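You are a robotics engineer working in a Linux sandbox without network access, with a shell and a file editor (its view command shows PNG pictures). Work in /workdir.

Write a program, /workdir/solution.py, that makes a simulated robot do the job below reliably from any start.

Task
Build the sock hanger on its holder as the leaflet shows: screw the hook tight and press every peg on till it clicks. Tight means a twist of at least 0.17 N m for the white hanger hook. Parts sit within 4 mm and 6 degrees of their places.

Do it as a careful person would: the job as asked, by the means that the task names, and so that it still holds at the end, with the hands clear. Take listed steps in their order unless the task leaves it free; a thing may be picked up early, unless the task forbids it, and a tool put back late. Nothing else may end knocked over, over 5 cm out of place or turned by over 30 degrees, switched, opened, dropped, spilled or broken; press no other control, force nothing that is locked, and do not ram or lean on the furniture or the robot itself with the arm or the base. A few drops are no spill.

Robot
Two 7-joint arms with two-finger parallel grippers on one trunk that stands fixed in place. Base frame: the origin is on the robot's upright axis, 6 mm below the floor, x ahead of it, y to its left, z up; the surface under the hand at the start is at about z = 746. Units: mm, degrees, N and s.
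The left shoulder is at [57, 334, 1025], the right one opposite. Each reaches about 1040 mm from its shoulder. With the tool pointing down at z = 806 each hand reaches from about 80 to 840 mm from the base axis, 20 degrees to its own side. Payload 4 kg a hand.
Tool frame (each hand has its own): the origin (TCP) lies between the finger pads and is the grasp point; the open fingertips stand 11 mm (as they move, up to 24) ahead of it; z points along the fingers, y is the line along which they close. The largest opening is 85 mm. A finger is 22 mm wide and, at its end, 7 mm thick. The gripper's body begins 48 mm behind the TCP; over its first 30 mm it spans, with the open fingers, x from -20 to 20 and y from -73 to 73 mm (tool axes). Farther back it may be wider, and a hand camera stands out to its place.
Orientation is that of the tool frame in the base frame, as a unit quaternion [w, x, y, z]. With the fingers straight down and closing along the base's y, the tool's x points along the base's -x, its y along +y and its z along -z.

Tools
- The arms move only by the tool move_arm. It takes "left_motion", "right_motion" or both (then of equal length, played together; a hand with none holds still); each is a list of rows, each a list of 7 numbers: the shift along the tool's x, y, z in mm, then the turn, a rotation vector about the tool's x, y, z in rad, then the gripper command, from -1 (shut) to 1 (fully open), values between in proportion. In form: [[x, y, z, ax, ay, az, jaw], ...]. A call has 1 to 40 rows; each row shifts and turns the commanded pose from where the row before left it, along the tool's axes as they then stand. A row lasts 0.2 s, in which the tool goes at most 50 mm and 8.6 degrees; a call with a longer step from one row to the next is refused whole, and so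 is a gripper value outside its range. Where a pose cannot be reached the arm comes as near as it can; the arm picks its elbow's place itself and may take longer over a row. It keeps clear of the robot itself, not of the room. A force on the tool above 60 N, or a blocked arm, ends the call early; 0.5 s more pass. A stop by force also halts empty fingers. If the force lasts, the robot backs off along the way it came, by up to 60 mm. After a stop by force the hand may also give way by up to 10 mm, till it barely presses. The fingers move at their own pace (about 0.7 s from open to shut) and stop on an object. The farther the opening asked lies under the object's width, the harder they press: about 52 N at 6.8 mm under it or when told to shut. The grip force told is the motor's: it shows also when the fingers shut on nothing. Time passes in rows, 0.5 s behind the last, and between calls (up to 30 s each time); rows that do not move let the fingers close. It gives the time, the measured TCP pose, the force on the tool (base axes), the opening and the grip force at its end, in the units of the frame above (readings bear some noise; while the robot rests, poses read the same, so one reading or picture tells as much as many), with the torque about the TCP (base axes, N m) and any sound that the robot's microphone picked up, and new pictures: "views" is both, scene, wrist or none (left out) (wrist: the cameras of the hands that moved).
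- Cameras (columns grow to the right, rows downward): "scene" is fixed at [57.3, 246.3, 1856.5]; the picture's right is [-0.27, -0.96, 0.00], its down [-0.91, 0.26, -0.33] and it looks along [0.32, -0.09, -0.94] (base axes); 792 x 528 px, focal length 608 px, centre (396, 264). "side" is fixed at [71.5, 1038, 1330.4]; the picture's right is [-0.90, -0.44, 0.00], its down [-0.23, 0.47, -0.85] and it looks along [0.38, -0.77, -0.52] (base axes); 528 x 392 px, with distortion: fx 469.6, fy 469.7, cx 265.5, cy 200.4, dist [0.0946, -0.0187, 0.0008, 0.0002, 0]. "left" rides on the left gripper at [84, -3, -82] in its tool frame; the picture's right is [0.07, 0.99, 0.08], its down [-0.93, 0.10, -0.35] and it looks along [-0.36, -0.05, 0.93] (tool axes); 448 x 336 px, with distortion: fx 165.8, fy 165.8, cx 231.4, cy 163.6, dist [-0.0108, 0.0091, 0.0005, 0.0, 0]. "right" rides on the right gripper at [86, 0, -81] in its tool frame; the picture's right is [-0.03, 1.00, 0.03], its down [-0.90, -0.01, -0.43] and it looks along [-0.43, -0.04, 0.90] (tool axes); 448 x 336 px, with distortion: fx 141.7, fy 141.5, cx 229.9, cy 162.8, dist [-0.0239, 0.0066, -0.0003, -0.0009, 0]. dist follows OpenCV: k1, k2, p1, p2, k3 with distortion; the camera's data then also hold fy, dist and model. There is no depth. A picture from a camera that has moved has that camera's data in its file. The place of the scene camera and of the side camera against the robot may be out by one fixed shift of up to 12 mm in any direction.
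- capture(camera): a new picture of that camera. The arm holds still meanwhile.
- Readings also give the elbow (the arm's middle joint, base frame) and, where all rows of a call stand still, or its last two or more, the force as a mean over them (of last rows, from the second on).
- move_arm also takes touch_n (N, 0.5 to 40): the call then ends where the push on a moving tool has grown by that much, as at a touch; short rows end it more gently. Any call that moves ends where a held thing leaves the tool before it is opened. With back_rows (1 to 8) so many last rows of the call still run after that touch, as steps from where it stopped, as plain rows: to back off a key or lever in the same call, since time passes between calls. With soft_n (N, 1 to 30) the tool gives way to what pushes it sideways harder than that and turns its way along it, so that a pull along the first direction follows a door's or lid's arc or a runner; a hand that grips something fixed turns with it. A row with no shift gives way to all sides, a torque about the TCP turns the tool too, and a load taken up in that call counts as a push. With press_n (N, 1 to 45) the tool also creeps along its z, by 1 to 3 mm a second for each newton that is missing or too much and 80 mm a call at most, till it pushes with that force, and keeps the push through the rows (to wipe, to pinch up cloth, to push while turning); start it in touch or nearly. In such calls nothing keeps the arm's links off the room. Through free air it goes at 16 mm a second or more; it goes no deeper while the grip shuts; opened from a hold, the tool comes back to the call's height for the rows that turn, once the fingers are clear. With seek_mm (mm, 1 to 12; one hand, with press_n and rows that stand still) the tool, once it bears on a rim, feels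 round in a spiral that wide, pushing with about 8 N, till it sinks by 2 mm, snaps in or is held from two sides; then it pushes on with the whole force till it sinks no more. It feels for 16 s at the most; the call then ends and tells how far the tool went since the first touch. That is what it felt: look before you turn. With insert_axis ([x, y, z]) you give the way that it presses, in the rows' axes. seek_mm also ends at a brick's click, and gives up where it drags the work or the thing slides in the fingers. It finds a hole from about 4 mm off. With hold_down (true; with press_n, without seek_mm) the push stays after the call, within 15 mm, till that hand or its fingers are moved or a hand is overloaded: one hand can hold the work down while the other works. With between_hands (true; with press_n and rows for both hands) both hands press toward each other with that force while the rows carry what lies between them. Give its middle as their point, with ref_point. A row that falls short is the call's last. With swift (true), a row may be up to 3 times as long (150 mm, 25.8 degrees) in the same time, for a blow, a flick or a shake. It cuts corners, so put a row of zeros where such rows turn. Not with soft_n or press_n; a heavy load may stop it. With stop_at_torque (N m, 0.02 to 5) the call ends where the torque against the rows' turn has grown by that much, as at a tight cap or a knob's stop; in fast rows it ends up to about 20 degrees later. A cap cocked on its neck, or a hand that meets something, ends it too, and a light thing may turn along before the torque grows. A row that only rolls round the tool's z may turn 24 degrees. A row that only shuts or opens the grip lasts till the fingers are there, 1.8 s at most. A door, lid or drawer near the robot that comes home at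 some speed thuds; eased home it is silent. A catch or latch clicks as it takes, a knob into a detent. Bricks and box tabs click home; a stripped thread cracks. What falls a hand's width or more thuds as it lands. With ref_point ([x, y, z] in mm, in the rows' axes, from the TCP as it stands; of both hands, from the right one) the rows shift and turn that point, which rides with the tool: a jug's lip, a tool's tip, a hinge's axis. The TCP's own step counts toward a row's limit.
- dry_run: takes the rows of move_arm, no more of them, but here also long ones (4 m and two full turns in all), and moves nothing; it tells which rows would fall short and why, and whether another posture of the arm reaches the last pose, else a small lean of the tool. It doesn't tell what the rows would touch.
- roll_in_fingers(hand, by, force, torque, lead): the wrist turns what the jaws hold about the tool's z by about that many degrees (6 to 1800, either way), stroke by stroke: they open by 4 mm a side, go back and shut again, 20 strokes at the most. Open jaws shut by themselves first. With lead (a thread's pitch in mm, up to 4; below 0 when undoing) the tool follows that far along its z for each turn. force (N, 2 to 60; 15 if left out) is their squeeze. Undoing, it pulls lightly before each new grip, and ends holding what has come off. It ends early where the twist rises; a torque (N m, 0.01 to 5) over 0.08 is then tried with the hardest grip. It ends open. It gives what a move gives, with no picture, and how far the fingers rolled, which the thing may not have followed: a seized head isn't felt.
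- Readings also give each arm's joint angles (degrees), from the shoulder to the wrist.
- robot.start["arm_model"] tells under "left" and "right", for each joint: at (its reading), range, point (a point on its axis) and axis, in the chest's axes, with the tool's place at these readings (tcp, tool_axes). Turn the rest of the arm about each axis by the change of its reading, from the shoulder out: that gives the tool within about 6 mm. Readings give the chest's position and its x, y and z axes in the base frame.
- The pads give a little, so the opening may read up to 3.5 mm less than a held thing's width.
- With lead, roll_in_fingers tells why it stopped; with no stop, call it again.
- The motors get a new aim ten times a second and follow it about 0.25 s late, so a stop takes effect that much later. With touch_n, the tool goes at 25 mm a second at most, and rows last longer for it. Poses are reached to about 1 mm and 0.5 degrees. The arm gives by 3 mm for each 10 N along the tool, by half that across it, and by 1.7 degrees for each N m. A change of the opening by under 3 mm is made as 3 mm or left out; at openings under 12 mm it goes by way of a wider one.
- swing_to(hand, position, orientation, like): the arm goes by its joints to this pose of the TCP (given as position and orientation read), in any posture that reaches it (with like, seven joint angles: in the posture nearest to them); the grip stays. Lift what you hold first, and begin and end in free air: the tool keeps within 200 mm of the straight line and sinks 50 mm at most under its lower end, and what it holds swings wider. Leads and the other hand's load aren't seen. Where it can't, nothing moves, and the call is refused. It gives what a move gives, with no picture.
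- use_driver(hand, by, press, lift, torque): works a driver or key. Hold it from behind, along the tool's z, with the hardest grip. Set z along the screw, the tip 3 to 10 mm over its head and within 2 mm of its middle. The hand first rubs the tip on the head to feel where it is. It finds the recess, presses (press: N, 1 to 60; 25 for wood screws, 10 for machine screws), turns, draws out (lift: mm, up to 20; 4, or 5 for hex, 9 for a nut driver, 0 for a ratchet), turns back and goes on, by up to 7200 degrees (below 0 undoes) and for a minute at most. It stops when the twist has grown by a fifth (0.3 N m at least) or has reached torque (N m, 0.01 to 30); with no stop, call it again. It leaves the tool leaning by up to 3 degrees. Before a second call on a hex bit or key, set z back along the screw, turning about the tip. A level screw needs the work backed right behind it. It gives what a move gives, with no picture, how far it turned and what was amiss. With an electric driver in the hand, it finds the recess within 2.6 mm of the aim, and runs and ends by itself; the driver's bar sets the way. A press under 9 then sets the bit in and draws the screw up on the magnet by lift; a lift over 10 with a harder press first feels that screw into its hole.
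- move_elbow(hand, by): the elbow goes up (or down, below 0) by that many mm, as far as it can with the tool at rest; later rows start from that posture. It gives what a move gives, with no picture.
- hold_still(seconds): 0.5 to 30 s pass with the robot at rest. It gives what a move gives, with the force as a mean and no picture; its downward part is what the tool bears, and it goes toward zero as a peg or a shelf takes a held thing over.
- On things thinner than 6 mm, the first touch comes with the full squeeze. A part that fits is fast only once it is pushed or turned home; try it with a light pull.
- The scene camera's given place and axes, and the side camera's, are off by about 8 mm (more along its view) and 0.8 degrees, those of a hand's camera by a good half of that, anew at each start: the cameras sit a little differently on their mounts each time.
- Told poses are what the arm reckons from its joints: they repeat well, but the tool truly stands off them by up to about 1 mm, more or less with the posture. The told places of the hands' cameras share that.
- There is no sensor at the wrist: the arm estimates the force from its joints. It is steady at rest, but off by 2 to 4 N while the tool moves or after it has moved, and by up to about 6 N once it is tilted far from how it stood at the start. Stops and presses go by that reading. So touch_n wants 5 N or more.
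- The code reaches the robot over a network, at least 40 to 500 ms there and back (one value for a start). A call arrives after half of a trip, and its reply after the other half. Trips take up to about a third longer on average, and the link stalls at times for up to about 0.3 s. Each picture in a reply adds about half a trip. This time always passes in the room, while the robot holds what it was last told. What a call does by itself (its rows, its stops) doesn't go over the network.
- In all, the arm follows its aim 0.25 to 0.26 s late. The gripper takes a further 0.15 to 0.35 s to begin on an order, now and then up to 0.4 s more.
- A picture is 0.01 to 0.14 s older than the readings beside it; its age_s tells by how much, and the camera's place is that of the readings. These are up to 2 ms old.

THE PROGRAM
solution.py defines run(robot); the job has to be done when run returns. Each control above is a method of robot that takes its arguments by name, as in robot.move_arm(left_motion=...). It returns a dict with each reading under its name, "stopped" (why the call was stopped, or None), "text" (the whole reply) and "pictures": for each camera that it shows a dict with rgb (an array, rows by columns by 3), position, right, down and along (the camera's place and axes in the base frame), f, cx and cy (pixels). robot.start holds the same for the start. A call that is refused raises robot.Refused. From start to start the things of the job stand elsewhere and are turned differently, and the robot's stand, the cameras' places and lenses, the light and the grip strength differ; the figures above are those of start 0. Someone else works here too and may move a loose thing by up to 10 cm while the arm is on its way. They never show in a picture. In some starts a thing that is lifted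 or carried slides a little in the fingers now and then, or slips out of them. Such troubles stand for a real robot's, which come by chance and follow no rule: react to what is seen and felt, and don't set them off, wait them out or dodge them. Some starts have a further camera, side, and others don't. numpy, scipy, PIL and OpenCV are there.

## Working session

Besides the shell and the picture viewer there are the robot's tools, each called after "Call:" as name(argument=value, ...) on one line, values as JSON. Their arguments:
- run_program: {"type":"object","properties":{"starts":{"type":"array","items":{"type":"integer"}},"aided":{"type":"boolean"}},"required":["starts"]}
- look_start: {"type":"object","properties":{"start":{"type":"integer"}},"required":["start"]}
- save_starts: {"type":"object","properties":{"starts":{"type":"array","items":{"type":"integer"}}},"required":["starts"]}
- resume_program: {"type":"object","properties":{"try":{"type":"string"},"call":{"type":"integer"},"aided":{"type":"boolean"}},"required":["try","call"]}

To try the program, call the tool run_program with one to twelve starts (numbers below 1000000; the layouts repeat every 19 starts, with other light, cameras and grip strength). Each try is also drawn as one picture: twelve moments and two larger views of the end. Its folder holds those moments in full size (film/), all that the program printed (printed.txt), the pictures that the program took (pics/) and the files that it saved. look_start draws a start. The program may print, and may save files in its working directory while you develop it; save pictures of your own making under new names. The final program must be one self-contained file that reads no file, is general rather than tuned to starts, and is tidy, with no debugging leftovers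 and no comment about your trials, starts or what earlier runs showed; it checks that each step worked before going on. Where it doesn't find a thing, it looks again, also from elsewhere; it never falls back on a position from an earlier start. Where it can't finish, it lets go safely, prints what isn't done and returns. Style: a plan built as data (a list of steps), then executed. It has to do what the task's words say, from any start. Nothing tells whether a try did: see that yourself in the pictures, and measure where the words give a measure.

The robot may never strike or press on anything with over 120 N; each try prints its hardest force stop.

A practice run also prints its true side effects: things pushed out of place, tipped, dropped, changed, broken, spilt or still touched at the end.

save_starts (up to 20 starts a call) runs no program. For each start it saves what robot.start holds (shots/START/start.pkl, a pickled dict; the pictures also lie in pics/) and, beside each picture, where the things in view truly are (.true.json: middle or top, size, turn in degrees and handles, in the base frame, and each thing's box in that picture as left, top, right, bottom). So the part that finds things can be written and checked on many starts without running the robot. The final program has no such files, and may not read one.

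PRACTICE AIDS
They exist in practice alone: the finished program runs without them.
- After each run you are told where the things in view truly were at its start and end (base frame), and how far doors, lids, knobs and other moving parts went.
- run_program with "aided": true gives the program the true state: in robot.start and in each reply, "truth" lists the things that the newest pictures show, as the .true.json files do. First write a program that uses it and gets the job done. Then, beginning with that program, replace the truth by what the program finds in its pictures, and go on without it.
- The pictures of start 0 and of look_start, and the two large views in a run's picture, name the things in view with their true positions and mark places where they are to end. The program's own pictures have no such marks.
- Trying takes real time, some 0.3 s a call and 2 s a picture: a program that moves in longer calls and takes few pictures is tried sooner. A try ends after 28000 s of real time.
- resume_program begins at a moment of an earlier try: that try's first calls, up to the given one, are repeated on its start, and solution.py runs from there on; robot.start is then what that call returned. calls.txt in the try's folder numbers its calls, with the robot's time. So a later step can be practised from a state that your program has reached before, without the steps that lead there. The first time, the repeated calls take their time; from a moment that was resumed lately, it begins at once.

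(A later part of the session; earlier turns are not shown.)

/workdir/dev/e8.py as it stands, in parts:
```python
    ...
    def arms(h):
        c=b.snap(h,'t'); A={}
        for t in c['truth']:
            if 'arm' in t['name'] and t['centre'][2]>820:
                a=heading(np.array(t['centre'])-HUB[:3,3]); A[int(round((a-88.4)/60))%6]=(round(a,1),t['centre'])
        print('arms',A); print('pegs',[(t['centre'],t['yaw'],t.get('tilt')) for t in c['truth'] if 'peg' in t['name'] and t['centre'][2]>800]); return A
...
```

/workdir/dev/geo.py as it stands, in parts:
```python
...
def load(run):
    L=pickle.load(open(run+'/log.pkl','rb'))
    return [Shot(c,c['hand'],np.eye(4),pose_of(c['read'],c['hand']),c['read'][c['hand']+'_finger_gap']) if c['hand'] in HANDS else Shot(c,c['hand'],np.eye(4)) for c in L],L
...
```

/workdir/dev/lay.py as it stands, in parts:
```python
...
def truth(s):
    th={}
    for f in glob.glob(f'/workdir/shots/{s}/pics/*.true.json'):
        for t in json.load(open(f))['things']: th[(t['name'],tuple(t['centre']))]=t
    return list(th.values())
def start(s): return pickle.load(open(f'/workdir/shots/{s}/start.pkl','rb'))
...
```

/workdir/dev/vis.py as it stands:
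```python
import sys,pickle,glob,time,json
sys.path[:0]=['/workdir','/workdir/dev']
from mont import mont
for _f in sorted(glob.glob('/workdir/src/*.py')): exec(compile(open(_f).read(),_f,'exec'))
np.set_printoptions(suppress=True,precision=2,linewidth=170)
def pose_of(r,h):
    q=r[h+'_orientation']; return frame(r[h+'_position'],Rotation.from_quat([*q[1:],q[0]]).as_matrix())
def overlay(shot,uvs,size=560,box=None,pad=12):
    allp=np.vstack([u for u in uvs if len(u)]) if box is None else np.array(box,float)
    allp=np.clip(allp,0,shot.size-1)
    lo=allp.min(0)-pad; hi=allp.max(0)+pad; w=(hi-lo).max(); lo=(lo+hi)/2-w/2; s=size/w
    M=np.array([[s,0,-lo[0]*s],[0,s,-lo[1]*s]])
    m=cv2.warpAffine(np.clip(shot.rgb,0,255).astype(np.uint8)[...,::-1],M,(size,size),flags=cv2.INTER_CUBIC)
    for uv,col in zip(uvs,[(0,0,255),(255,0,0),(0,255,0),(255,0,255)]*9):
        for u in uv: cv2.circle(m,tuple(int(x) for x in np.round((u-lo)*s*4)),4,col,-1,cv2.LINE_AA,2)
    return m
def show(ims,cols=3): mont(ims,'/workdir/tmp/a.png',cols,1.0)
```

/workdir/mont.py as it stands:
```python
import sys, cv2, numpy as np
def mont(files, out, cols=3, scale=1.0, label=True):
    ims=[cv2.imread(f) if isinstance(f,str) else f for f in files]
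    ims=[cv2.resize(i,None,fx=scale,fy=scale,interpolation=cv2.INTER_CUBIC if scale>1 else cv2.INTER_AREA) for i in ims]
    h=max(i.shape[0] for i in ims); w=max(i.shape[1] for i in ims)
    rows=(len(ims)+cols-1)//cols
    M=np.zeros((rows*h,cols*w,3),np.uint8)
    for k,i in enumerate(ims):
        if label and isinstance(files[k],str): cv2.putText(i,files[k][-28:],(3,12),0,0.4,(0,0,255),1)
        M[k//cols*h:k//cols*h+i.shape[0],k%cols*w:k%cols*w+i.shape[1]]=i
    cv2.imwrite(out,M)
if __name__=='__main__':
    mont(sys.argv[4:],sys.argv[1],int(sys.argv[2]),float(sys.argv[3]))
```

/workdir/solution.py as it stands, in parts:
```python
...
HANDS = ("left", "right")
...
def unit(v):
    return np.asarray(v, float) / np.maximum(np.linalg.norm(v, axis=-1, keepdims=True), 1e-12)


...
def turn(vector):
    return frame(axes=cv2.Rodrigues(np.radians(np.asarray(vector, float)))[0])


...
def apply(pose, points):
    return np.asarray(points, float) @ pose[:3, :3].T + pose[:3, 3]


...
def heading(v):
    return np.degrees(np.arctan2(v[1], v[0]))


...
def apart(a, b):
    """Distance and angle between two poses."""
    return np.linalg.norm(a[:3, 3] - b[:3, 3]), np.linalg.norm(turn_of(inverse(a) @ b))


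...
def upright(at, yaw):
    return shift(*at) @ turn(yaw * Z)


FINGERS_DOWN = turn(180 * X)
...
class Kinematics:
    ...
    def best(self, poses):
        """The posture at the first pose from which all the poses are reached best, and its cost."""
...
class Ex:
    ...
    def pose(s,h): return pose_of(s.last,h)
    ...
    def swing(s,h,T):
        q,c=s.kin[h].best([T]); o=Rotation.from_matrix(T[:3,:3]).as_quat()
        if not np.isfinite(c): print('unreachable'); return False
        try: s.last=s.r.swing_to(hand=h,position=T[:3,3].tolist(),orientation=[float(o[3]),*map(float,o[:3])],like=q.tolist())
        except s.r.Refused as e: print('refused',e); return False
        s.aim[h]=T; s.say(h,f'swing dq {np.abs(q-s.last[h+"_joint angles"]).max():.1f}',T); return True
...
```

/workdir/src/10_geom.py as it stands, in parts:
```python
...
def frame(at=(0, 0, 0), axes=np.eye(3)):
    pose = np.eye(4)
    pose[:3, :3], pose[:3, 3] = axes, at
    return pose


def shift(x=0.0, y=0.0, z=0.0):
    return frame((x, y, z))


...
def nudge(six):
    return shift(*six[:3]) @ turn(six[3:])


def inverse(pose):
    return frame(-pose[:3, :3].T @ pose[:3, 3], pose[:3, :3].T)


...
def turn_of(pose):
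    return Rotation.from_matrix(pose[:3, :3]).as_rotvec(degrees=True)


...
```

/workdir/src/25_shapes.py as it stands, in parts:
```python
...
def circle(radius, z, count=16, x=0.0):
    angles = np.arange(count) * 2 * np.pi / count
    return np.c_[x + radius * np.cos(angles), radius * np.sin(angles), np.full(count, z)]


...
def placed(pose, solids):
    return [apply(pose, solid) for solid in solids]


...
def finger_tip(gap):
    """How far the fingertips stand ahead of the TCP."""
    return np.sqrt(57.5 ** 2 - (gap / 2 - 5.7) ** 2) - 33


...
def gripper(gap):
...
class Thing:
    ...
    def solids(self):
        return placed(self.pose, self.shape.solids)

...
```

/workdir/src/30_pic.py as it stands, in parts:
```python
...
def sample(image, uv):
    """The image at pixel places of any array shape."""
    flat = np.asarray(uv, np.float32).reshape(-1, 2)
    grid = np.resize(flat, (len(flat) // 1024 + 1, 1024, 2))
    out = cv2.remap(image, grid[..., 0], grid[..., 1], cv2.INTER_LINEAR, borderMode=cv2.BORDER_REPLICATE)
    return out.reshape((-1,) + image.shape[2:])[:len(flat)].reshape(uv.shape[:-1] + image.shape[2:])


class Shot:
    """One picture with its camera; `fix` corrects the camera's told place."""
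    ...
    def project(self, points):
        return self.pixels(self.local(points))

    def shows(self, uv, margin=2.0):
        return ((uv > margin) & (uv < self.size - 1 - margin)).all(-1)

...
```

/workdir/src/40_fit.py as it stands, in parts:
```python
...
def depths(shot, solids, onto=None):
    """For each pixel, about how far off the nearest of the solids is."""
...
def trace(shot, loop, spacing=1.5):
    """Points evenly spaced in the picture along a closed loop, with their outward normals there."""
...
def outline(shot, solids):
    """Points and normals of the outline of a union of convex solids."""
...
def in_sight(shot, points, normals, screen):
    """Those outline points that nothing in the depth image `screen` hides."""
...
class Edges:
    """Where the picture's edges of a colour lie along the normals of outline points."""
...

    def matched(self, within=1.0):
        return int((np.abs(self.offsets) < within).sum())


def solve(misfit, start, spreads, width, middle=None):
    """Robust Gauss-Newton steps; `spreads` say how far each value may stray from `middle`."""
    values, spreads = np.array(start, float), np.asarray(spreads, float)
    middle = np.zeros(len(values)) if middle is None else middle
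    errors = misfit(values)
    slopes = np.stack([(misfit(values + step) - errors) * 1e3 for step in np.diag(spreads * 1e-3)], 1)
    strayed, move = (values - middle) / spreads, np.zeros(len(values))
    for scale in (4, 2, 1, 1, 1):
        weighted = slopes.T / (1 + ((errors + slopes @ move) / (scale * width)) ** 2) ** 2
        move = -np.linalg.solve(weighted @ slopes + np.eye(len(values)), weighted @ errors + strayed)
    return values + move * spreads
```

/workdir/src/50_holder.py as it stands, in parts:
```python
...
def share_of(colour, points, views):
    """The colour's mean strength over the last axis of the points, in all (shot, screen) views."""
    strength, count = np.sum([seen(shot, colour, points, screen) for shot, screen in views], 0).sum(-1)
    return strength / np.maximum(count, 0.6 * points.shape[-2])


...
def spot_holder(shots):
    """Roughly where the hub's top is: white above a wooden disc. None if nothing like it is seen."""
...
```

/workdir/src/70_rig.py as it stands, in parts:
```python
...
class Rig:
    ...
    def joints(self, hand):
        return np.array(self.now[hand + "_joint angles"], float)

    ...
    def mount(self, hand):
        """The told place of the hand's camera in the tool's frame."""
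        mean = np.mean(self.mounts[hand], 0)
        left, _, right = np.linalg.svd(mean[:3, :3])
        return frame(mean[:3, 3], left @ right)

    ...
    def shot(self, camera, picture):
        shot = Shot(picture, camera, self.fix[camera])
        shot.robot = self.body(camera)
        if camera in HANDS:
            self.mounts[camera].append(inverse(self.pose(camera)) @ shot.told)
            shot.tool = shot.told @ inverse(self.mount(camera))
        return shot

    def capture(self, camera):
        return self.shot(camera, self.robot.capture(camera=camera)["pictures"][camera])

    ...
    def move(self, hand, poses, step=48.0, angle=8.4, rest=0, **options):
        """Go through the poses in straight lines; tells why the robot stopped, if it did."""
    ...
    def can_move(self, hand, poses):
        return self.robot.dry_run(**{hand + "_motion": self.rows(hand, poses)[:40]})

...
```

```bash
cd /workdir
cat > dev/rec.py <<'EOF'

import pickle, sys, time
sys.stdout=open('out.txt','w',buffering=1)
LOG=[]
_shot=Rig.shot
def shot_(self,camera,picture):
    c=dict(picture); c.update(hand=camera,tag=getattr(self,'tag',''),fix=self.fix[camera],read={k:v for k,v in self.now.items() if k not in('pictures','text')})
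    with open('log.pks','ab') as f: pickle.dump(c,f)
    LOG.append(0)
    return _shot(self,camera,picture)
Rig.shot=shot_
EOF
cat > dev/d1.py <<'EOF'
def run(robot):
    rig=Rig(robot); rig.tag='start'
    shots=[rig.shot(c,p) for c,p in robot.start['pictures'].items()]
    hub=spot_holder(shots); print(hub)
    def travel(h,T):
        q,c=rig.arms[h].best([T]); P=rig.arc(h,rig.aim[h],T,q)
        own=rig.arms[h].best(P[::-1])[1]
        if not np.isfinite(own) or rig.tag=='start': print('DRY',rig.can_move(h,P))
        st=rig.move(h,P,step=49.5,angle=8.55,rest=1); e=apart(rig.pose(h),T)
        print(h,rig.tag,rig.now['clock'],len(P),'cost',round(c,1),round(own,1),st,np.round(e,1),np.round(q-rig.joints(h)).astype(int),np.round(rig.joints(h)).astype(int),np.round(rig.now[h+'_elbow']))
        if max(e)>3: rig.swing(h,T,q)
    def park(h): travel(h,upright([230,420*SIDE[h],1120],-150*SIDE[h])@FINGERS_DOWN)
    def look(h,target,dist,yaw,lean,tag):
        rig.tag=tag; home=unit((rig.arms[h].shoulder-target)*[1,1,0])
        for extra in (0,12,24,36):
            T=turn(np.cross(Z,np.array(lean)+extra*home))@turn(yaw*Z)@FINGERS_DOWN
            T[:3,3]=target-apply(T,rig.mount(h)[:3,3]+dist*turn(-12*Y)[:3,2])
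            T[2,3]=max(T[2,3],1005)
            if rig.arms[h].best([T])[1]<2: travel(h,T); rig.capture(h); return
        print('no view',tag,h,target)
    park('right')
    for h in HANDS:
        s=SIDE[h]; home=heading(rig.arms[h].shoulder-hub)
        def area(l):
            for dx,dy in l: look(h,hub+[dx,s*dy,-80],340,180,[0,0,0],'area')
        area([(-60,230),(170,230)])
        look(h,hub+[370,s*60,-10],400,180,[-40,s*8,0],'leaf')
        for i,(dy,b,l) in enumerate([(0,0,0),(90,70,22),(180,25,22),(-90,-25,22),(0,-70,22)]):
            look(h,hub,225,180+dy*s,l*turn((home+b)*Z)[:3,0],'hub')
        area([(170,450),(-60,450)])
        rig.tag='park'; park(h)
    rig.capture('scene')
EOF
cat src/*.py dev/rec.py dev/d1.py > solution.py
```

```text
(no output)
```

Call:
run_program(starts=[0,13])

```text
start 0: the program ran to its end; ended at 91 s after 48 calls; force stops 0; side effects: none; picture: runs/012_start0/film.png
truly, at the start (base frame, mm): teal hanger arm middle [283.0, 176.0, 757.0], turned -99.0 degrees; teal hanger arm middle [337.0, 344.0, 757.0], turned 180.0 degrees; teal hanger arm middle [392.0, 396.0, 757.0], turned 3.0 degrees; teal hanger arm middle [648.0, 334.0, 757.0], turned 7.0 degrees; teal hanger arm middle [611.0, 246.0, 757.0], turned -25.0 degrees; teal hanger arm middle [609.0, 445.0, 757.0], turned 62.0 degrees; white hanger hook middle [327.0, 585.0, 778.0], turned 58.0 degrees; yellow sock peg middle [653.0, -97.0, 794.0], turned -119.0 degrees; yellow sock peg middle [399.0, -66.0, 794.0], turned -101.0 degrees; yellow sock peg middle [337.0, -108.0, 794.0], turned -101.0 degrees; yellow sock peg middle [379.0, -170.0, 794.0], turned -101.0 degrees; yellow sock peg middle [628.0, -144.0, 794.0], turned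 -119.0 degrees; yellow sock peg middle [347.0, -56.0, 794.0], turned -101.0 degrees; pink sock peg middle [607.0, -72.0, 794.0], turned -119.0 degrees; pink sock peg middle [389.0, -118.0, 794.0], turned -101.0 degrees; pink sock peg middle [581.0, -119.0, 794.0], turned -119.0 degrees
truly, at the end (base frame, mm): teal hanger arm middle [283.0, 176.0, 757.0], turned -99.0 degrees; teal hanger arm middle [337.0, 344.0, 757.0], turned 180.0 degrees; teal hanger arm middle [392.0, 396.0, 757.0], turned 3.0 degrees; teal hanger arm middle [648.0, 334.0, 757.0], turned 7.0 degrees; teal hanger arm middle [611.0, 246.0, 757.0], turned -25.0 degrees; teal hanger arm middle [609.0, 445.0, 757.0], turned 62.0 degrees; white hanger hook middle [327.0, 585.0, 778.0], turned 58.0 degrees; yellow sock peg middle [653.0, -97.0, 794.0], turned -119.0 degrees; yellow sock peg middle [399.0, -66.0, 794.0], turned -101.0 degrees; yellow sock peg middle [337.0, -108.0, 794.0], turned -101.0 degrees; yellow sock peg middle [379.0, -170.0, 794.0], turned -101.0 degrees; yellow sock peg middle [628.0, -144.0, 794.0], turned -119.0 degrees; yellow sock peg middle [347.0, -56.0, 794.0], turned -101.0 degrees; pink sock peg middle [607.0, -72.0, 794.0], turned -119.0 degrees; pink sock peg middle [389.0, -118.0, 794.0], turned -101.0 degrees; pink sock peg middle [581.0, -119.0, 794.0], turned -119.0 degrees

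start 13: the program ran to its end; ended at 120 s after 51 calls; force stops 0; side effects: none; picture: runs/012_start13/film.png
truly, at the start (base frame, mm): teal hanger arm middle [489.0, 55.0, 757.0], turned -21.0 degrees; teal hanger arm middle [505.0, 115.0, 757.0], turned 3.0 degrees; teal hanger arm middle [495.0, 206.0, 757.0], turned -17.0 degrees; teal hanger arm middle [725.0, 90.0, 757.0], turned -33.0 degrees; teal hanger arm middle [597.0, 188.0, 757.0], turned 88.0 degrees; teal hanger arm middle [864.0, 238.0, 757.0], turned -7.0 degrees; white hanger hook middle [665.0, -378.0, 777.0], turned -108.0 degrees; pink sock peg middle [609.0, -385.0, 792.0], turned -74.0 degrees; pink sock peg middle [586.0, -289.0, 792.0], turned -74.0 degrees; pink sock peg middle [471.0, 368.0, 792.0], turned -117.0 degrees; pink sock peg middle [561.0, -397.0, 792.0], turned -74.0 degrees; pink sock peg middle [536.0, 393.0, 792.0], turned -114.0 degrees; pink sock peg middle [516.0, 348.0, 792.0], turned -114.0 degrees; yellow sock peg middle [538.0, -301.0, 792.0], turned -76.0 degrees; yellow sock peg middle [451.0, 323.0, 792.0], turned -116.0 degrees; yellow sock peg middle [491.0, 413.0, 792.0], turned -116.0 degrees
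truly, at the end (base frame, mm): teal hanger arm middle [489.0, 55.0, 757.0], turned -21.0 degrees; teal hanger arm middle [505.0, 115.0, 757.0], turned 3.0 degrees; teal hanger arm middle [495.0, 206.0, 757.0], turned -17.0 degrees; teal hanger arm middle [725.0, 90.0, 757.0], turned -33.0 degrees; teal hanger arm middle [597.0, 188.0, 757.0], turned 88.0 degrees; teal hanger arm middle [864.0, 238.0, 757.0], turned -7.0 degrees; white hanger hook middle [665.0, -378.0, 777.0], turned -108.0 degrees; pink sock peg middle [609.0, -385.0, 792.0], turned -74.0 degrees; pink sock peg middle [586.0, -289.0, 792.0], turned -74.0 degrees; pink sock peg middle [471.0, 368.0, 792.0], turned -117.0 degrees; pink sock peg middle [561.0, -397.0, 792.0], turned -74.0 degrees; pink sock peg middle [536.0, 393.0, 792.0], turned -114.0 degrees; pink sock peg middle [516.0, 348.0, 792.0], turned -114.0 degrees; yellow sock peg middle [538.0, -301.0, 792.0], turned -76.0 degrees; yellow sock peg middle [451.0, 323.0, 792.0], turned -116.0 degrees; yellow sock peg middle [491.0, 413.0, 792.0], turned -116.0 degrees
```

```bash
cd /workdir; cat runs/012_start0/out.txt runs/013_start13/out.txt | cut -c1-400
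```

```text
[448.  158.  862.8]
DRY {'stopped': None, 'text': 'every row is in reach', 'every row is in reach': '', 'pictures': {}}
right start 3.5 11 cost 0.2 0.2 None [0.9 0. ] [0 0 0 0 0 0 0] [ 13 -21  25 107   8  92 161] [ -81. -368. 1420.]
left area 13.6 44 cost 0.1 1.1 None [1.  0.1] [60  2 70  1 -9  1 12] [ -21    7  -12  102    2   71 -172] [ 105.  353. 1443.]
left area 15.9 6 cost 0.6 0.6 None [0.7 0. ] [ 14   1  33   1 -20   2  12] [  -8   38   -5   54    3   88 -176] [ 317.  372. 1355.]
left leaf 18.0 6 cost 0.1 0.4 None [0.5 0.2] [ 31   2  38   1 -18   3  16] [   9   10    5  102  -12   28 -176] [ 131.  325. 1439.]
left hub 28.5 45 cost 0.0 0.8 None [0.8 0.4] [ 38 -16  68   1 -36  -9  31] [-17  38 -68  85  36  81 127] [ 301.  412. 1360.]
left hub 31.8 12 cost 0.0 0.0 None [0.5 0.1] [ 33  -5  43   1 -11  -6  12] [ 10  17 -43 103  36  71  24] [ 181.  315. 1428.]
left hub 35.2 12 cost 0.0 0.0 None [1.1 0.2] [34  0 32  1  2  1 -3] [  9  -2 -32 121  19  46 -53] [  43.  339. 1445.]
left hub 38.5 12 cost 0.0 0.0 None [0.3 0.2] [19 -1 20  1 -2  0  2] [ -3   3 -20 116 -15  43 -97] [  79.  337. 1445.]
left hub 41.7 12 cost 0.2 0.2 None [1.  0.2] [ 35   3  50   1 -17   9  17] [  -4   21   -5   93  -22   69 -173] [ 209.  345. 1418.]
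left area 45.0 11 cost 0.6 0.6 None [0.5 0.3] [-2  0 -6 -1  4  0 -2] [ -25   50    6   31   -4   99 -152] [ 351.  471. 1294.]
left area 47.1 6 cost 0.0 0.0 None [0.7 0.3] [-5  0 -6  0  2  0 -2] [ -35   19    6   86   -2   75 -138] [ 167.  412. 1423.]
left park 56.9 41 cost 0.3 0.3 None [1.5 0.2] [ 33  -3  20   0   7   2 -14] [-21 -17   4 107   1  90 175] [ -57.  291. 1427.]
right area 60.1 12 cost 0.0 0.2 None [1.3 0.1] [-3  0 -4  0  1  0 -1] [ 40  18   4  87  -1  75 144] [ 162. -253. 1426.]
right area 62.2 6 cost 0.3 0.3 None [0.6 0.1] [-2  0 -7 -1  6  0 -2] [ 26  49   7  33  -6  98 158] [ 349. -195. 1299.]
right leaf 64.3 6 cost 0.0 0.0 None [0.2 0.2] [-12   0 -20  -1  15   3 -10] [ 56  28  20  76  15  42 131] [ 178. -167. 1394.]
right hub 66.2 5 cost 0.7 0.7 None [0.8 0.3] [-1  0 -6 -1  4  0 -1] [ 50  53   6  30  -4  97 132] [ 281.  -75. 1276.]
right hub 69.5 12 cost 0.0 0.2 None [1.  0.2] [ -7   0 -15   0   9  -3  -5] [ 40  38  15  64 -31  81  67] [ 264. -167. 1355.]
right hub 72.6 11 cost 0.0 0.0 None [0.2 0.1] [-24  -2 -36  -1  19  -6 -16] [ 70  24  36  92 -34  54 -23] [ 125. -167. 1407.]
right hub 75.7 11 cost 0.0 0.0 None [0.7 0.2] [-35 -12 -67  -1  51  -6 -37] [  97   42   67   79  -36   61 -123] [  33.  -45. 1334.]
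right hub 83.4 34 cost 0.0 0.0 None [0.6 0.2] [-2  0 -5  0  4  0 -2] [ 66  44   5  52  18  81 115] [ 185.  -65. 1327.]
right area 86.7 12 cost 0.6 0.6 None [0.3 0.3] [-15   5 -38  -1  25   3 -14] [  3  38  -2  53   1  88 176] [ 322. -323. 1354.]
right area 88.8 6 cost 0.2 0.6 None [0.8 0.3] [-47  10 -60  -2  15   2 -16] [  1   7  -6 102   1  72 173] [ 108. -335. 1443.]
right park 90.9 6 cost 0.2 0.2 None [1.  0.2] [ 27  -3  16   0   6   1 -12] [-14 -18   8 107   3  91 172] [ -63. -304. 1426.]cat: runs/013_start13/out.txt: No such file or directory
```

```bash
cd /workdir && cat >> dev/vis.py <<'EOF'
class _R: pass
def records(run):
    f=open(glob.glob(f'/workdir/runs/{run}*/log.pks')[0],'rb'); L=[]
    while True:
        try: L.append(pickle.load(f))
        except EOFError: return L
def shots_of(run,usefix=True):
    L=records(run); r=_R(); r.start=L[0]['read']; rig=Rig(r); S=[]
    for c in L:
        rig.now=c['read']
        if usefix: rig.fix[c['hand']]=c['fix']
        s=rig.shot(c['hand'],c); s.tag=c['tag']; s.rec=c; S.append(s)
    return rig,S
def pic(s,i=''):
    m=np.clip(s.rgb,0,255).astype(np.uint8)[...,::-1].copy(); cv2.putText(m,f'{i} {s.tag}',(3,12),0,0.45,(0,0,255),1); return m
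EOF
cat > sl.py <<'EOF'
# sl.py run cols scale [idx|a-b ...]
exec(open('/workdir/dev/vis.py').read())
rig,S=shots_of(sys.argv[1]); idx=[]
for a in sys.argv[4:]:
    p=a.split('-'); idx+=list(range(int(p[0]),int(p[-1])+1))
idx=[i for i in idx if i<len(S)] or range(len(S))
mont([cv2.resize(pic(S[i],i),(448,336),interpolation=cv2.INTER_AREA) for i in idx],'/workdir/tmp/a.png',int(sys.argv[2]),float(sys.argv[3]))
EOF
python sl.py 012_start13 6 0.72 1-25; cut -c1-130 runs/012_start13/out.txt
```

```text
[664.  -98.  862.8]
DRY {'stopped': None, 'text': 'every row is in reach', 'every row is in reach': '', 'pictures': {}}
right start 3.4 9 cost 0.3 0.3 None [1.  0.2] [ 30  -3  18   0   6   1 -13] [-18 -17   7 107   2  90 174] [ -61. -297. 1426.]
left area 5.5 5 cost 0.0 0.0 None [1. 0.] [ 11  -3  28   1 -19  -2  10] [  9  43 -28  49  19  91 150] [ 344.  292. 1333.]
left area 7.5 3 cost 0.1 0.1 None [0.3 0.3] [  6  -2  14   0 -12  -2   6] [  2  43 -28  58  24  59 153] [ 343.  327. 1336.]
left leaf 10.0 5 cost 0.5 0.5 None [1.2 0.3] [  5  -1  21   0 -21  -2   6] [ 22  53 -21  31  33  60 144] [ 374.  211. 1278.]
left hub 12.4 5 cost 0.0 0.0 None [1.  0.2] [ 12  -3  28   0 -24  -2  14] [ 21  44 -28  59  24  58 133] [ 330.  232. 1332.]
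left hub 16.0 11 cost 0.0 0.0 None [0.8 0.2] [-1  0 -3  0  2  1 -1] [49 42  3 60 24 65 35] [ 247.  121. 1339.]
left hub 19.8 12 cost 0.0 0.0 None [0.9 0.1] [ -8   0 -16   0  13   1  -8] [ 52  39  16  63   1  60 -41] [ 227.  125. 1352.]
left hub 23.6 12 cost 0.0 0.0 None [0.6 0.4] [ -9  -1 -23   0  18  -3  -9] [  40   45   23   52  -30   68 -109] [ 291.  140. 1321.
left hub 31.7 33 cost 0.1 0.1 None [0.5 0.3] [  6  -2  22   0 -19   1   8] [ 10  55 -33  39   4  73 153] [ 399.  277. 1269.]
left area 42.7 44 cost 0.6 0.6 None [0.7 0.3] [-2 -2 -6  0  5 -2 -2] [  22   42   50   67  -40   62 -155] [ 325.  229. 1335.]
left area 44.6 3 cost 0.6 0.6 None [0.5 0.2] [-3 -1 -7  0  4 -1 -3] [  21   40   51   61  -30   90 -158] [ 319.  239. 1344.]
DRY {'stopped': None, 'text': 'every row is in reach', 'every row is in reach': '', 'pictures': {}}
left park 55.4 41 cost 0.2 inf None [0.6 0.1] [-4  1 -2  0 -1  0  2] [ 16 -21  27 107   9  92 159] [ -81.  378. 1418.]
right area 60.4 10 cost 0.8 0.8 None [1.1 0.3] [-170   86 -157   -3  -15   -5    8] [152 -46 115  61  41  94 155] [ 329. -460. 132
right area 62.4 3 cost 0.6 0.8 None [0.5 0.1] [-170   89 -159   -3  -17   -6    8] [150 -47 116  68  53  66 151] [ 331. -471. 1314
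right leaf 64.7 4 cost 0.2 0.6 None [0.9 0.3] [-166   91 -145   -2  -33   -9   14] [164 -49 118  58  59  56 143] [ 367. -405. 1303
right hub 67.2 5 cost 0.0 0.1 None [1.  0.1] [-154   91 -117   -1  -48  -10   23] [174 -51 117  58  48  81 137] [ 382. -349. 1296.
right hub 71.0 12 cost 0.0 0.0 None [0.6 0.3] [-159   98 -124   -2  -43    1   20] [162 -53 124  52  21  83  69] [ 381. -421. 1281
right hub 74.6 11 cost 0.0 0.0 None [0.5 0.2] [-154   53 -144   -1  -23    1   16] [167 -28 144  88   8  50 -21] [ 253. -358. 1398
right hub 78.5 11 cost 0.0 0.0 None [0.9 0.2] [-143   77 -108   -2  -50  -22   29] [ 175  -47  108   79   65   77 -158] [ 363. -34
right hub 80.7 34 cost 0.0 0.0 None [ 47.2 116.8] [-140  104  -97  -36  -53   -1  276] [ 175  -54   97   77   75   88 -132] [ 398.
right area 106.8 45 cost 0.1 0.1 None [1.7 0.2] [-17  -7 -43  -1  36 -10 -18] [   8   47   57   60  -48   68 -140] [ 368. -292. 13
right area 108.7 3 cost 0.0 0.1 None [0.9 0.3] [-20  -6 -56  -1  38  -7 -19] [  -2   47   56   49  -38   98 -140] [ 370. -346. 130
right park 119.1 41 cost 0.3 0.3 None [2.5 0.2] [0 0 0 0 0 0 0] [ 12 -20  24 108   8  91 161] [ -80. -367. 1420.]
```

View /workdir/tmp/a.png

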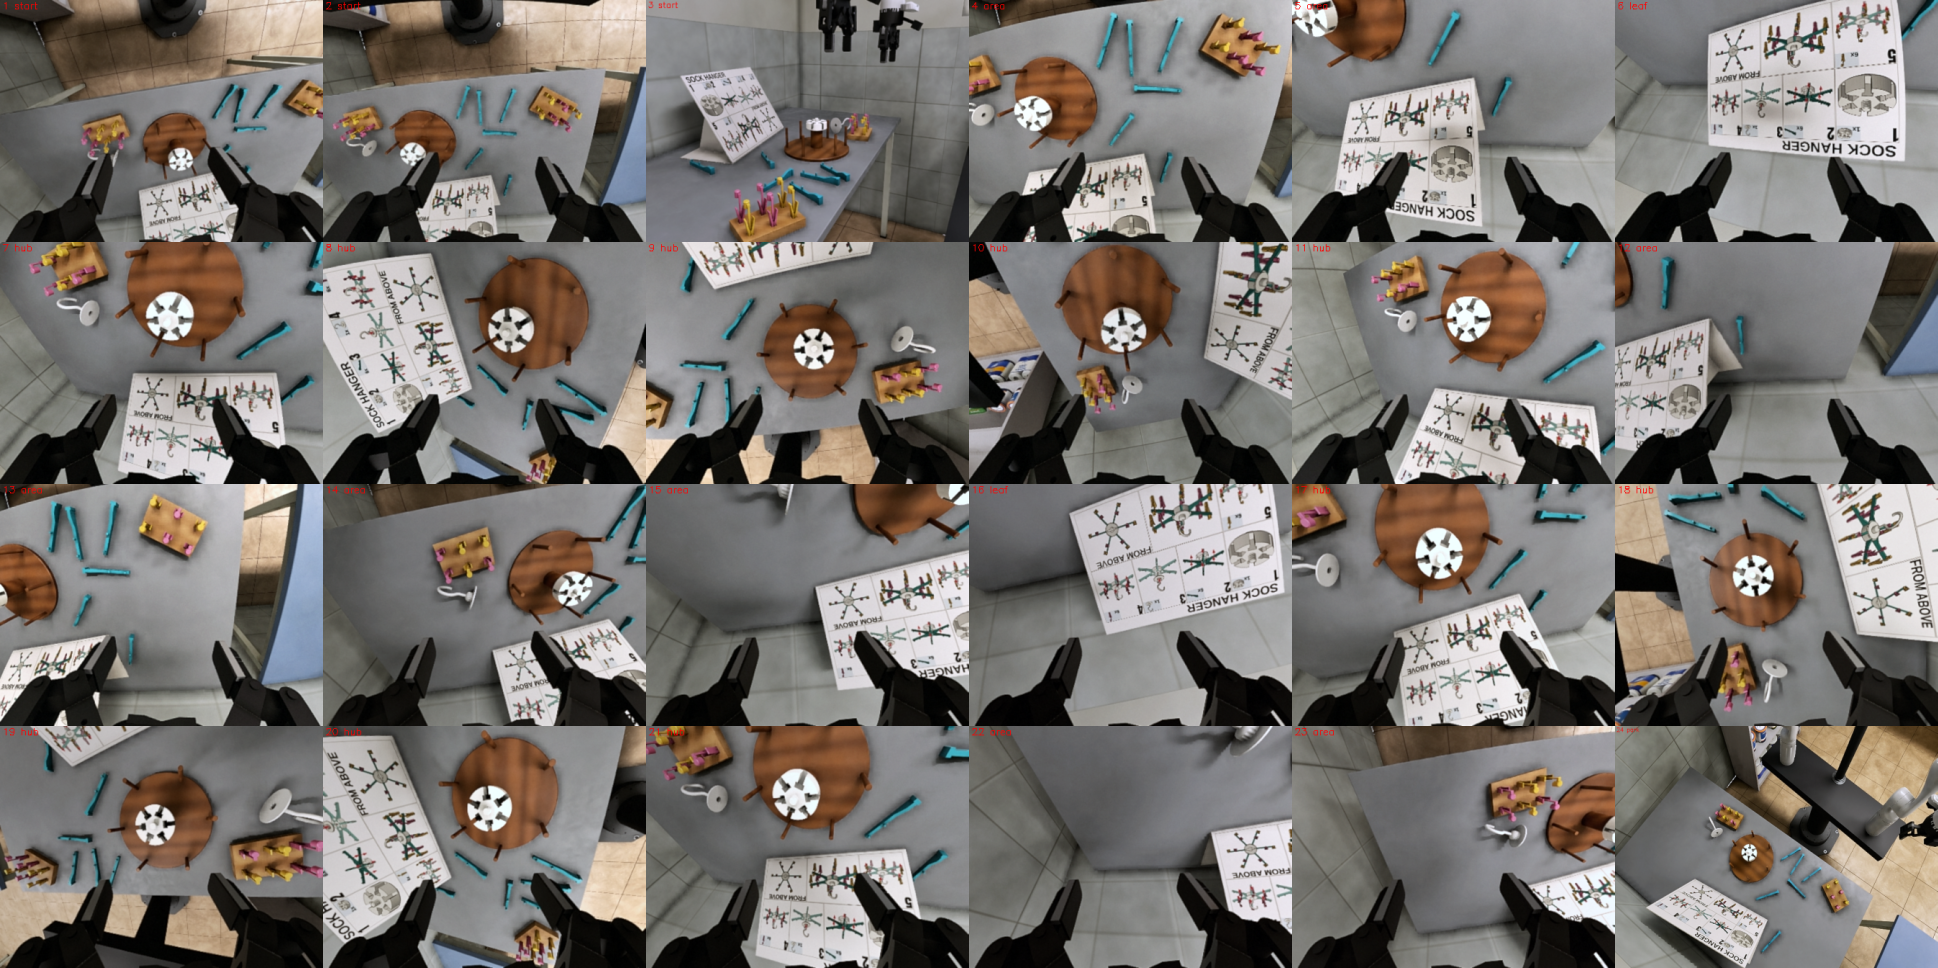

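```bash
cd /workdir && cat > tmp/h3.py <<'EOF'
exec(open('dev/vis.py').read())
from lay import *
ims=[]
for s in(0,3,4,12):
    d=start(s)
    for cam in('right','scene'):
        sh=Shot(d['pictures'][cam],cam,np.eye(4))
        Xs,Ys=np.meshgrid(np.arange(1200,-600,-6),np.arange(900,-1500,-6),indexing='ij'); P=np.stack([Xs,Ys,0*Xs+6.],-1)
        uv=sh.project(P); m=(np.clip(sample(sh.rgb,uv),0,255)*sh.shows(uv)[...,None]).astype(np.uint8)[...,::-1].copy()
        for y in(-500,-600,-700,-800): cv2.line(m,((900-y)//6,0),((900-y)//6,300),(0,0,255))
        cv2.line(m,(0,200),(400,200),(0,255,0))
        ims.append(m)
show(ims,4)
EOF
python tmp/h3.py
```

```text
(no output)
```

View /workdir/tmp/a.png

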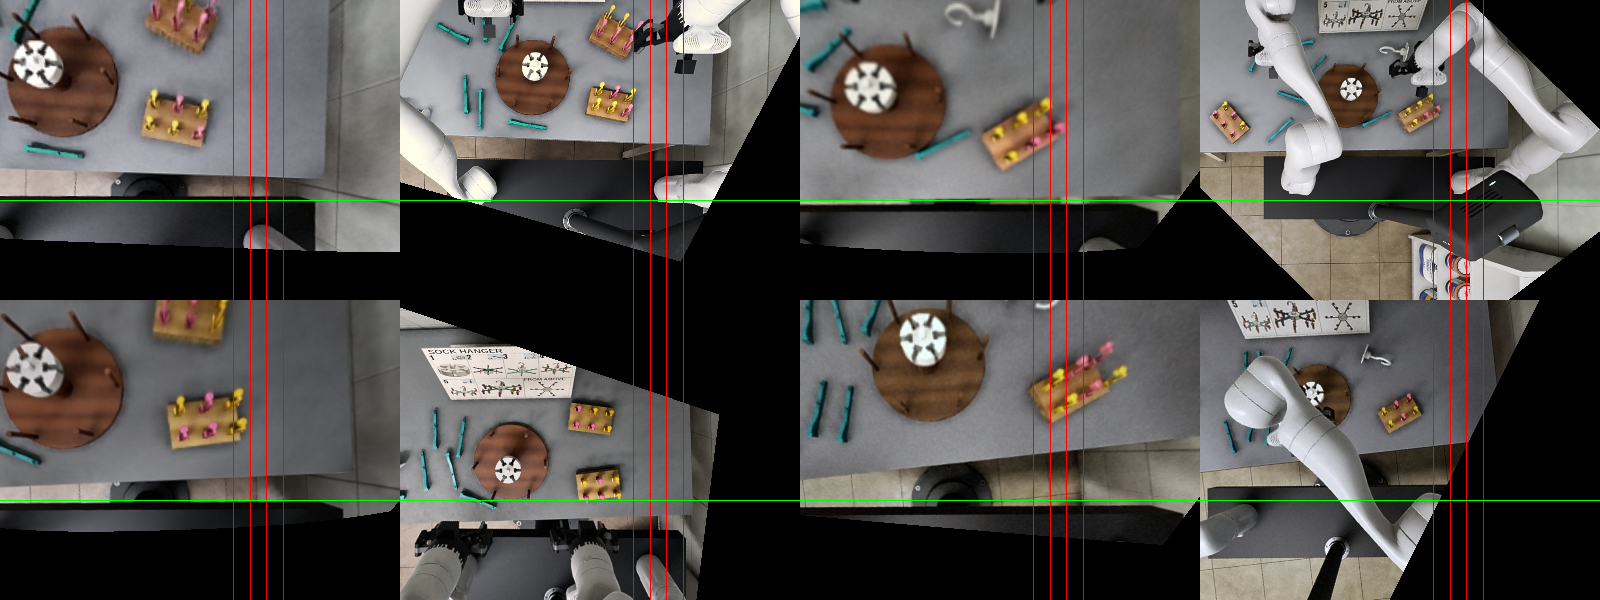

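```bash
cd /workdir
cat >> src/40_fit.py <<'EOF'
def adjust(features, place, camera, spreads, views, reaches):
    """Move a model till its outlines lie on the edges in the (shot, screen) views.

    `place(values)` is the model's pose, `camera(values, shot)` the camera's, and `features(shot, pose)` lists the
    outlines as (points, normals, colour). Gives the values and the share of the outlines that found an edge.
    """
    values = np.zeros(len(spreads))
    for reach in reaches:
        pose, found = place(values), []
        for shot, screen in views:
            shot.pose = camera(values, shot)
            for points, normals, colour in features(shot, pose):
                edges = Edges(shot, *in_sight(shot, points, normals, screen), colour, reach)
                found.append((edges, apply(np.linalg.inv(pose), edges.points)))

        def misfit(trial):
            model = place(trial)
            return np.concatenate([edges.misfit(apply(inverse(camera(trial, edges.shot)) @ model, points))
                                   for edges, points in found] + [[]])

        values = solve(misfit, values, spreads, max(0.4, reach / 4))
    return values, (np.abs(misfit(values)) < 0.9).sum() / max(sum(edges.asked for edges, _ in found), 8)


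EOF
python - <<'EOF'
p='src/40_fit.py'; s=open(p).read()
s=s.replace('''
    def matched(self, within=1.0):
        return int((np.abs(self.offsets) < within).sum())
''','')
s=s.replace('''def solve(misfit, start, spreads, width, middle=None):
    """Robust Gauss-Newton steps; `spreads` say how far each value may stray from `middle`."""
    values, spreads = np.array(start, float), np.asarray(spreads, float)
    middle = np.zeros(len(values)) if middle is None else middle
    errors = misfit(values)
''','''def solve(misfit, values, spreads, width):
    """A robust Gauss-Newton step; `spreads` say how far each value may stray from zero."""
    spreads, errors = np.asarray(spreads, float), misfit(values)
''').replace("(values - middle) / spreads","values / spreads")
open(p,'w').write(s)
EOF
cat >> src/50_holder.py <<'EOF'
def hub_edges(shot, pose, kit):
    """The slots and the far rim of the hub's top; the near rim is white on white."""
    points, normals = trace(shot, apply(pose, kit.hub_face), 1.0)
    local, eye = (apply(np.linalg.inv(pose), p)[..., :2] for p in (points, shot.pose[:3, 3]))
    keep = (np.linalg.norm(local, axis=1) < kit.scale * Kit.HUB_RADIUS - 0.3) | (((eye - local) * local).sum(1) < 0)
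    return points[keep], normals[keep], "white"


def stand_edges(shot, pose, kit, solids=None):
    points, normals = outline(shot, placed(pose, kit.stand.solids[:solids]))
    return *in_sight(shot, points, normals, depths(shot, placed(pose, kit.hub.solids))), "wood"


def measure_holder(shots, near):
    """The holder's pose and size and the camera's correction, from one hand's views of it from all sides."""
    kit, views = Kit(1.0), [(shot, depths(shot, shot.robot)) for shot in shots]
    pose, fix = shift(*near), np.eye(4)

    def stage(features, reaches):
        def place(values):
            return pose @ upright(values[:3], values[3]) @ np.diag([1 + values[4]] * 3 + [1])

        values, share = adjust(features, place, lambda values, shot: shot.told @ fix @ nudge(values[5:]),
                               [15, 15, 15, 3, 0.06, 5, 5, 5, 0.6, 0.6, 0.6], views, reaches)
        return place(values), fix @ nudge(values[5:]), share

    def spokes(yaw):
        """How well slots and posts are found at this turn of the holder."""
        slots, posts = ([circle(r, z, 6) for r, z in rings] for rings in ([(24, 0), (33, 0), (38, 0)], [(120, -28), (120, -45)]))
        light = sum(sample(shot.rgb, shot.project(apply(pose @ turn(yaw * Z), np.vstack(slots)))).mean() for shot in shots)
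        return share_of("wood", apply(pose @ turn(yaw * Z), np.vstack(posts)), views) - light / len(shots) / 150

    pose, fix, _ = stage(lambda shot, at: [stand_edges(shot, at, kit, 1),
                                           (*outline(shot, placed(at, kit.hub.solids[:1])), "white")], [18, 14, 10, 7, 5])
    pose = pose @ turn(max(range(60), key=spokes) * Z)
    pose, fix, share = stage(lambda shot, at: [stand_edges(shot, at, kit), hub_edges(shot, at, kit)], [4, 3, 2, 1.5, 1.5])
    scale = np.linalg.norm(pose[:3, 0])
    return frame(pose[:3, 3], pose[:3, :3] / scale), scale, fix, share


EOF
cat > tmp/h4.py <<'EOF'
exec(open('dev/vis.py').read())
from lay import truth
ims=[]
for run in sorted(glob.glob('runs/01[2-9]*')):
    n=int(run.split('start')[1]); rig,S=shots_of(run[5:]+'/../'+run[5:]); T=truth(n%19); a=[t for t in T if 'arm' in t['name']][0]
    near=spot_holder([s for s in S if s.tag=='start']); cal={}
    for h in HANDS:
        t=time.time(); sh=[s for s in S if s.tag=='hub' and s.name==h]
        pose,sc,fix,q=cal[h]=measure_holder(sh,near)
        print(n,h[0],pose[:3,3],round(heading(pose[:3,0]),2),round(sc,3),round(a['size'][0]/134.8,3),'table',round(pose[2,3]+sc*Kit.TABLE-a['foot_top_z'][0],1),fix[:3,3],turn_of(fix),round(q,2),round(time.time()-t,1))
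    pickle.dump(cal,open(run+'/cal.pkl','wb'))
EOF
sed -i "s#glob.glob(f'/workdir/runs/{run}\*/log.pks')\[0\]#(glob.glob(f'/workdir/runs/{run}/log.pks')+glob.glob(f'/workdir/runs/{run}*/log.pks'))[0]#" dev/vis.py; sed -i "s#run\[5:\]+'/../'+run\[5:\]#run[5:]#" tmp/h4.py; python tmp/h4.py
```

```text
0 l [454.32 158.47 862.51] 28.28 0.99 1.001 table 0.9 [0.61 4.18 8.77] [ 0.43 -0.09  0.09] 0.98 0.4
0 r [454.89 159.86 861.23] 27.98 0.99 1.001 table -0.4 [2.11 0.64 2.05] [-0.15 -0.37  0.03] 0.98 0.4
13 l [ 643.58 -101.4   854.5 ] 36.31 0.929 0.927 table -1.0 [-0.9  -0.86 -3.58] [-0.    0.02  0.22] 1.0 0.4
13 r [ 641.78 -101.02  854.58] 36.61 0.936 0.927 table -1.7 [-4.91 -2.2  -1.72] [-0.22  0.13 -0.2 ] 0.98 0.4
```

```bash
cd /workdir && cat > tmp/h5.py <<'EOF'
exec(open('dev/vis.py').read())
from lay import *
ims=[]
for s,h in((15,'left'),(1,'left'),(13,'right')):
    r=_R(); r.start=start(s); rig=Rig(r); sh=rig.shot(h,r.start['pictures'][h]); sh.rgb=255*(np.clip(sh.rgb,0,255)/255)**.5
    for k in(0,3):
        ims.append(overlay(sh,[sh.project(apply(sh.tool,gripper(85).solids[k]))],size=420,pad=14))
show(ims[::2]+ims[1::2],3)
EOF
python tmp/h5.py
```

```text
(no output)
```

View /workdir/tmp/a.png

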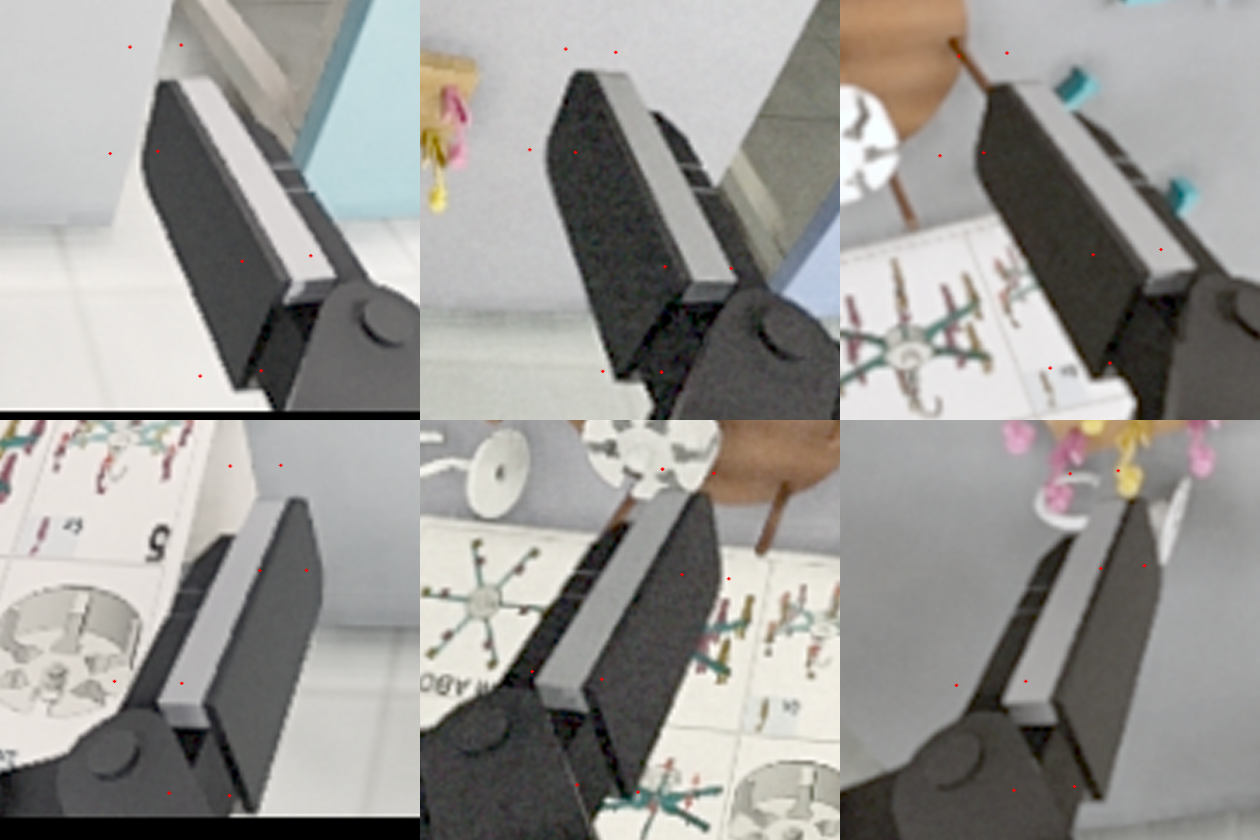

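```bash
cd /workdir && python - <<'EOF'
p='src/40_fit.py'; s=open(p).read()
s=s[:s.index("def adjust(")]+'''def adjust(features, place, spreads, views, reaches, camera=lambda values, shot: shot.pose):
    """Move a model till its outlines lie on the edges in the (shot, screen) views.

    `place(values)` is the model's pose, `camera(values, shot)` the camera's, and `features(shot, pose)` lists the
    outlines as (points, normals, colour); black ones belong to the hand. Each view may be off a little, and each
    colour may bleed a little. Gives the values and the share of the outlines that found an edge.
    """
    count = len(spreads)
    spreads = np.r_[spreads, [0.35] * 3 * len(views), [0.25] * 3]
    values = np.zeros(len(spreads))
    for reach in reaches:
        pose, found = place(values[:count]), []
        for view, (shot, screen) in enumerate(views):
            shot.pose = camera(values[:count], shot)
            for kind, (points, normals, colour) in enumerate(features(shot, pose)):
                edges = Edges(shot, *((points, normals) if colour == "black" else in_sight(shot, points, normals, screen)),
                              colour, reach)
                found.append((edges, view, kind, None if colour == "black" else apply(np.linalg.inv(pose), edges.points)))

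        def misfit(trial):
            model, offsets, bleeds = place(trial[:count]), trial[count:-3].reshape(-1, 3), trial[-3:]
            eyes = [inverse(camera(trial[:count], shot)) for shot, _ in views]
            return np.concatenate([
                edges.misfit(apply(eyes[view], edges.points if own is None else apply(model, own) + offsets[view])) + bleeds[kind]
                for edges, view, kind, own in found])

        values = solve(misfit, values, spreads, max(0.4, reach / 4))
    return values[:count], (np.abs(misfit(values)) < 0.9).sum() / max(sum(edges.asked for edges, *_ in found), 8)


'''
open(p,'w').write(s)
p='src/50_holder.py'; s=open(p).read()
s=s.replace('''adjust(features, place, lambda values, shot: shot.told @ fix @ nudge(values[5:]),
                               [15, 15, 15, 3, 0.06, 5, 5, 5, 0.6, 0.6, 0.6], views, reaches)''','''adjust(lambda shot, at: features(shot, at) + [pad_edges(shot)], place,
                               [15, 15, 15, 3, 0.06, 5, 5, 5, 0.5, 0.5, 0.5], views, reaches,
                               lambda values, shot: shot.told @ fix @ nudge(values[5:]))''')
s=s.replace('''    kit, views = Kit(1.0), [(shot, depths(shot, shot.robot)) for shot in shots]
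    pose, fix = shift(*near), np.eye(4)

    def stage(features, reaches):
''','''    kit, pose, fix, views = Kit(1.0), shift(*near), np.eye(4), []

    def stage(features, reaches):
        views[:] = [(shot, depths(shot, shot.robot)) for shot in shots]

''')
s=s.replace('''def measure_holder(''','''def pad_edges(shot):
    """The outlines of the open fingers' dark pads."""
    across, tip = np.linspace(-11, 11, 9), finger_tip(85.3)
    face = np.vstack([np.c_[across, 0 * across, tip - 2.3 * (across / 11) ** 2], box(-11, 11, 0, 0, tip - 37, tip - 36)])
    pad = np.vstack([face + 42.65 * Y, face + 43.85 * Y])
    points, normals = outline(shot, placed(shot.tool, [pad, pad * [1, -1, 1]]))
    keep = apply(inverse(shot.tool), points)[:, 2] > tip - 33
    return points[keep], normals[keep], "black"


def measure_holder(''')
open(p,'w').write(s)
EOF
python tmp/h4.py; cat > tmp/h5.py <<'EOF'
exec(open('dev/vis.py').read())
ims=[]
for run in('012_start0','012_start13'):
  rig,S=shots_of(run); cal=pickle.load(open(f'runs/{run}/cal.pkl','rb'))
  for h in HANDS:
    sh=[s for s in S if s.tag=='area' and s.name==h][2]; sh.pose=sh.told@cal[h][2]
    p,n,c=pad_edges(sh); e=Edges(sh,p,n,c,2); sh.rgb=255*(np.clip(sh.rgb,0,255)/255)**.5
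    for side in(1,-1):
        k=(e.found[:,0]-224)*side>0
        ims.append(overlay(sh,[e.found[k],sh.project(e.points[k])],size=400,pad=4))
show(ims[::2]+ims[1::2],4)
EOF
python tmp/h5.py
```

```text
0 l [454.26 158.47 863.04] 28.23 0.997 1.001 table 0.6 [0.24 5.35 7.54] [ 0.57 -0.06  0.12] 0.98 0.9
0 r [454.93 159.69 862.06] 28.19 1.002 1.001 table -0.9 [ 1.48  1.93 -1.17] [-0.13 -0.25 -0.14] 0.97 0.8
13 l [ 643.53 -101.17  855.7 ] 36.29 0.924 0.927 table 0.7 [-0.83  0.16 -2.64] [0.12 0.01 0.2 ] 0.99 0.8
13 r [ 642.22 -100.93  855.28] 36.62 0.925 0.927 table 0.2 [-4.86 -1.71  1.38] [-0.02  0.13 -0.18] 0.98 0.8
```

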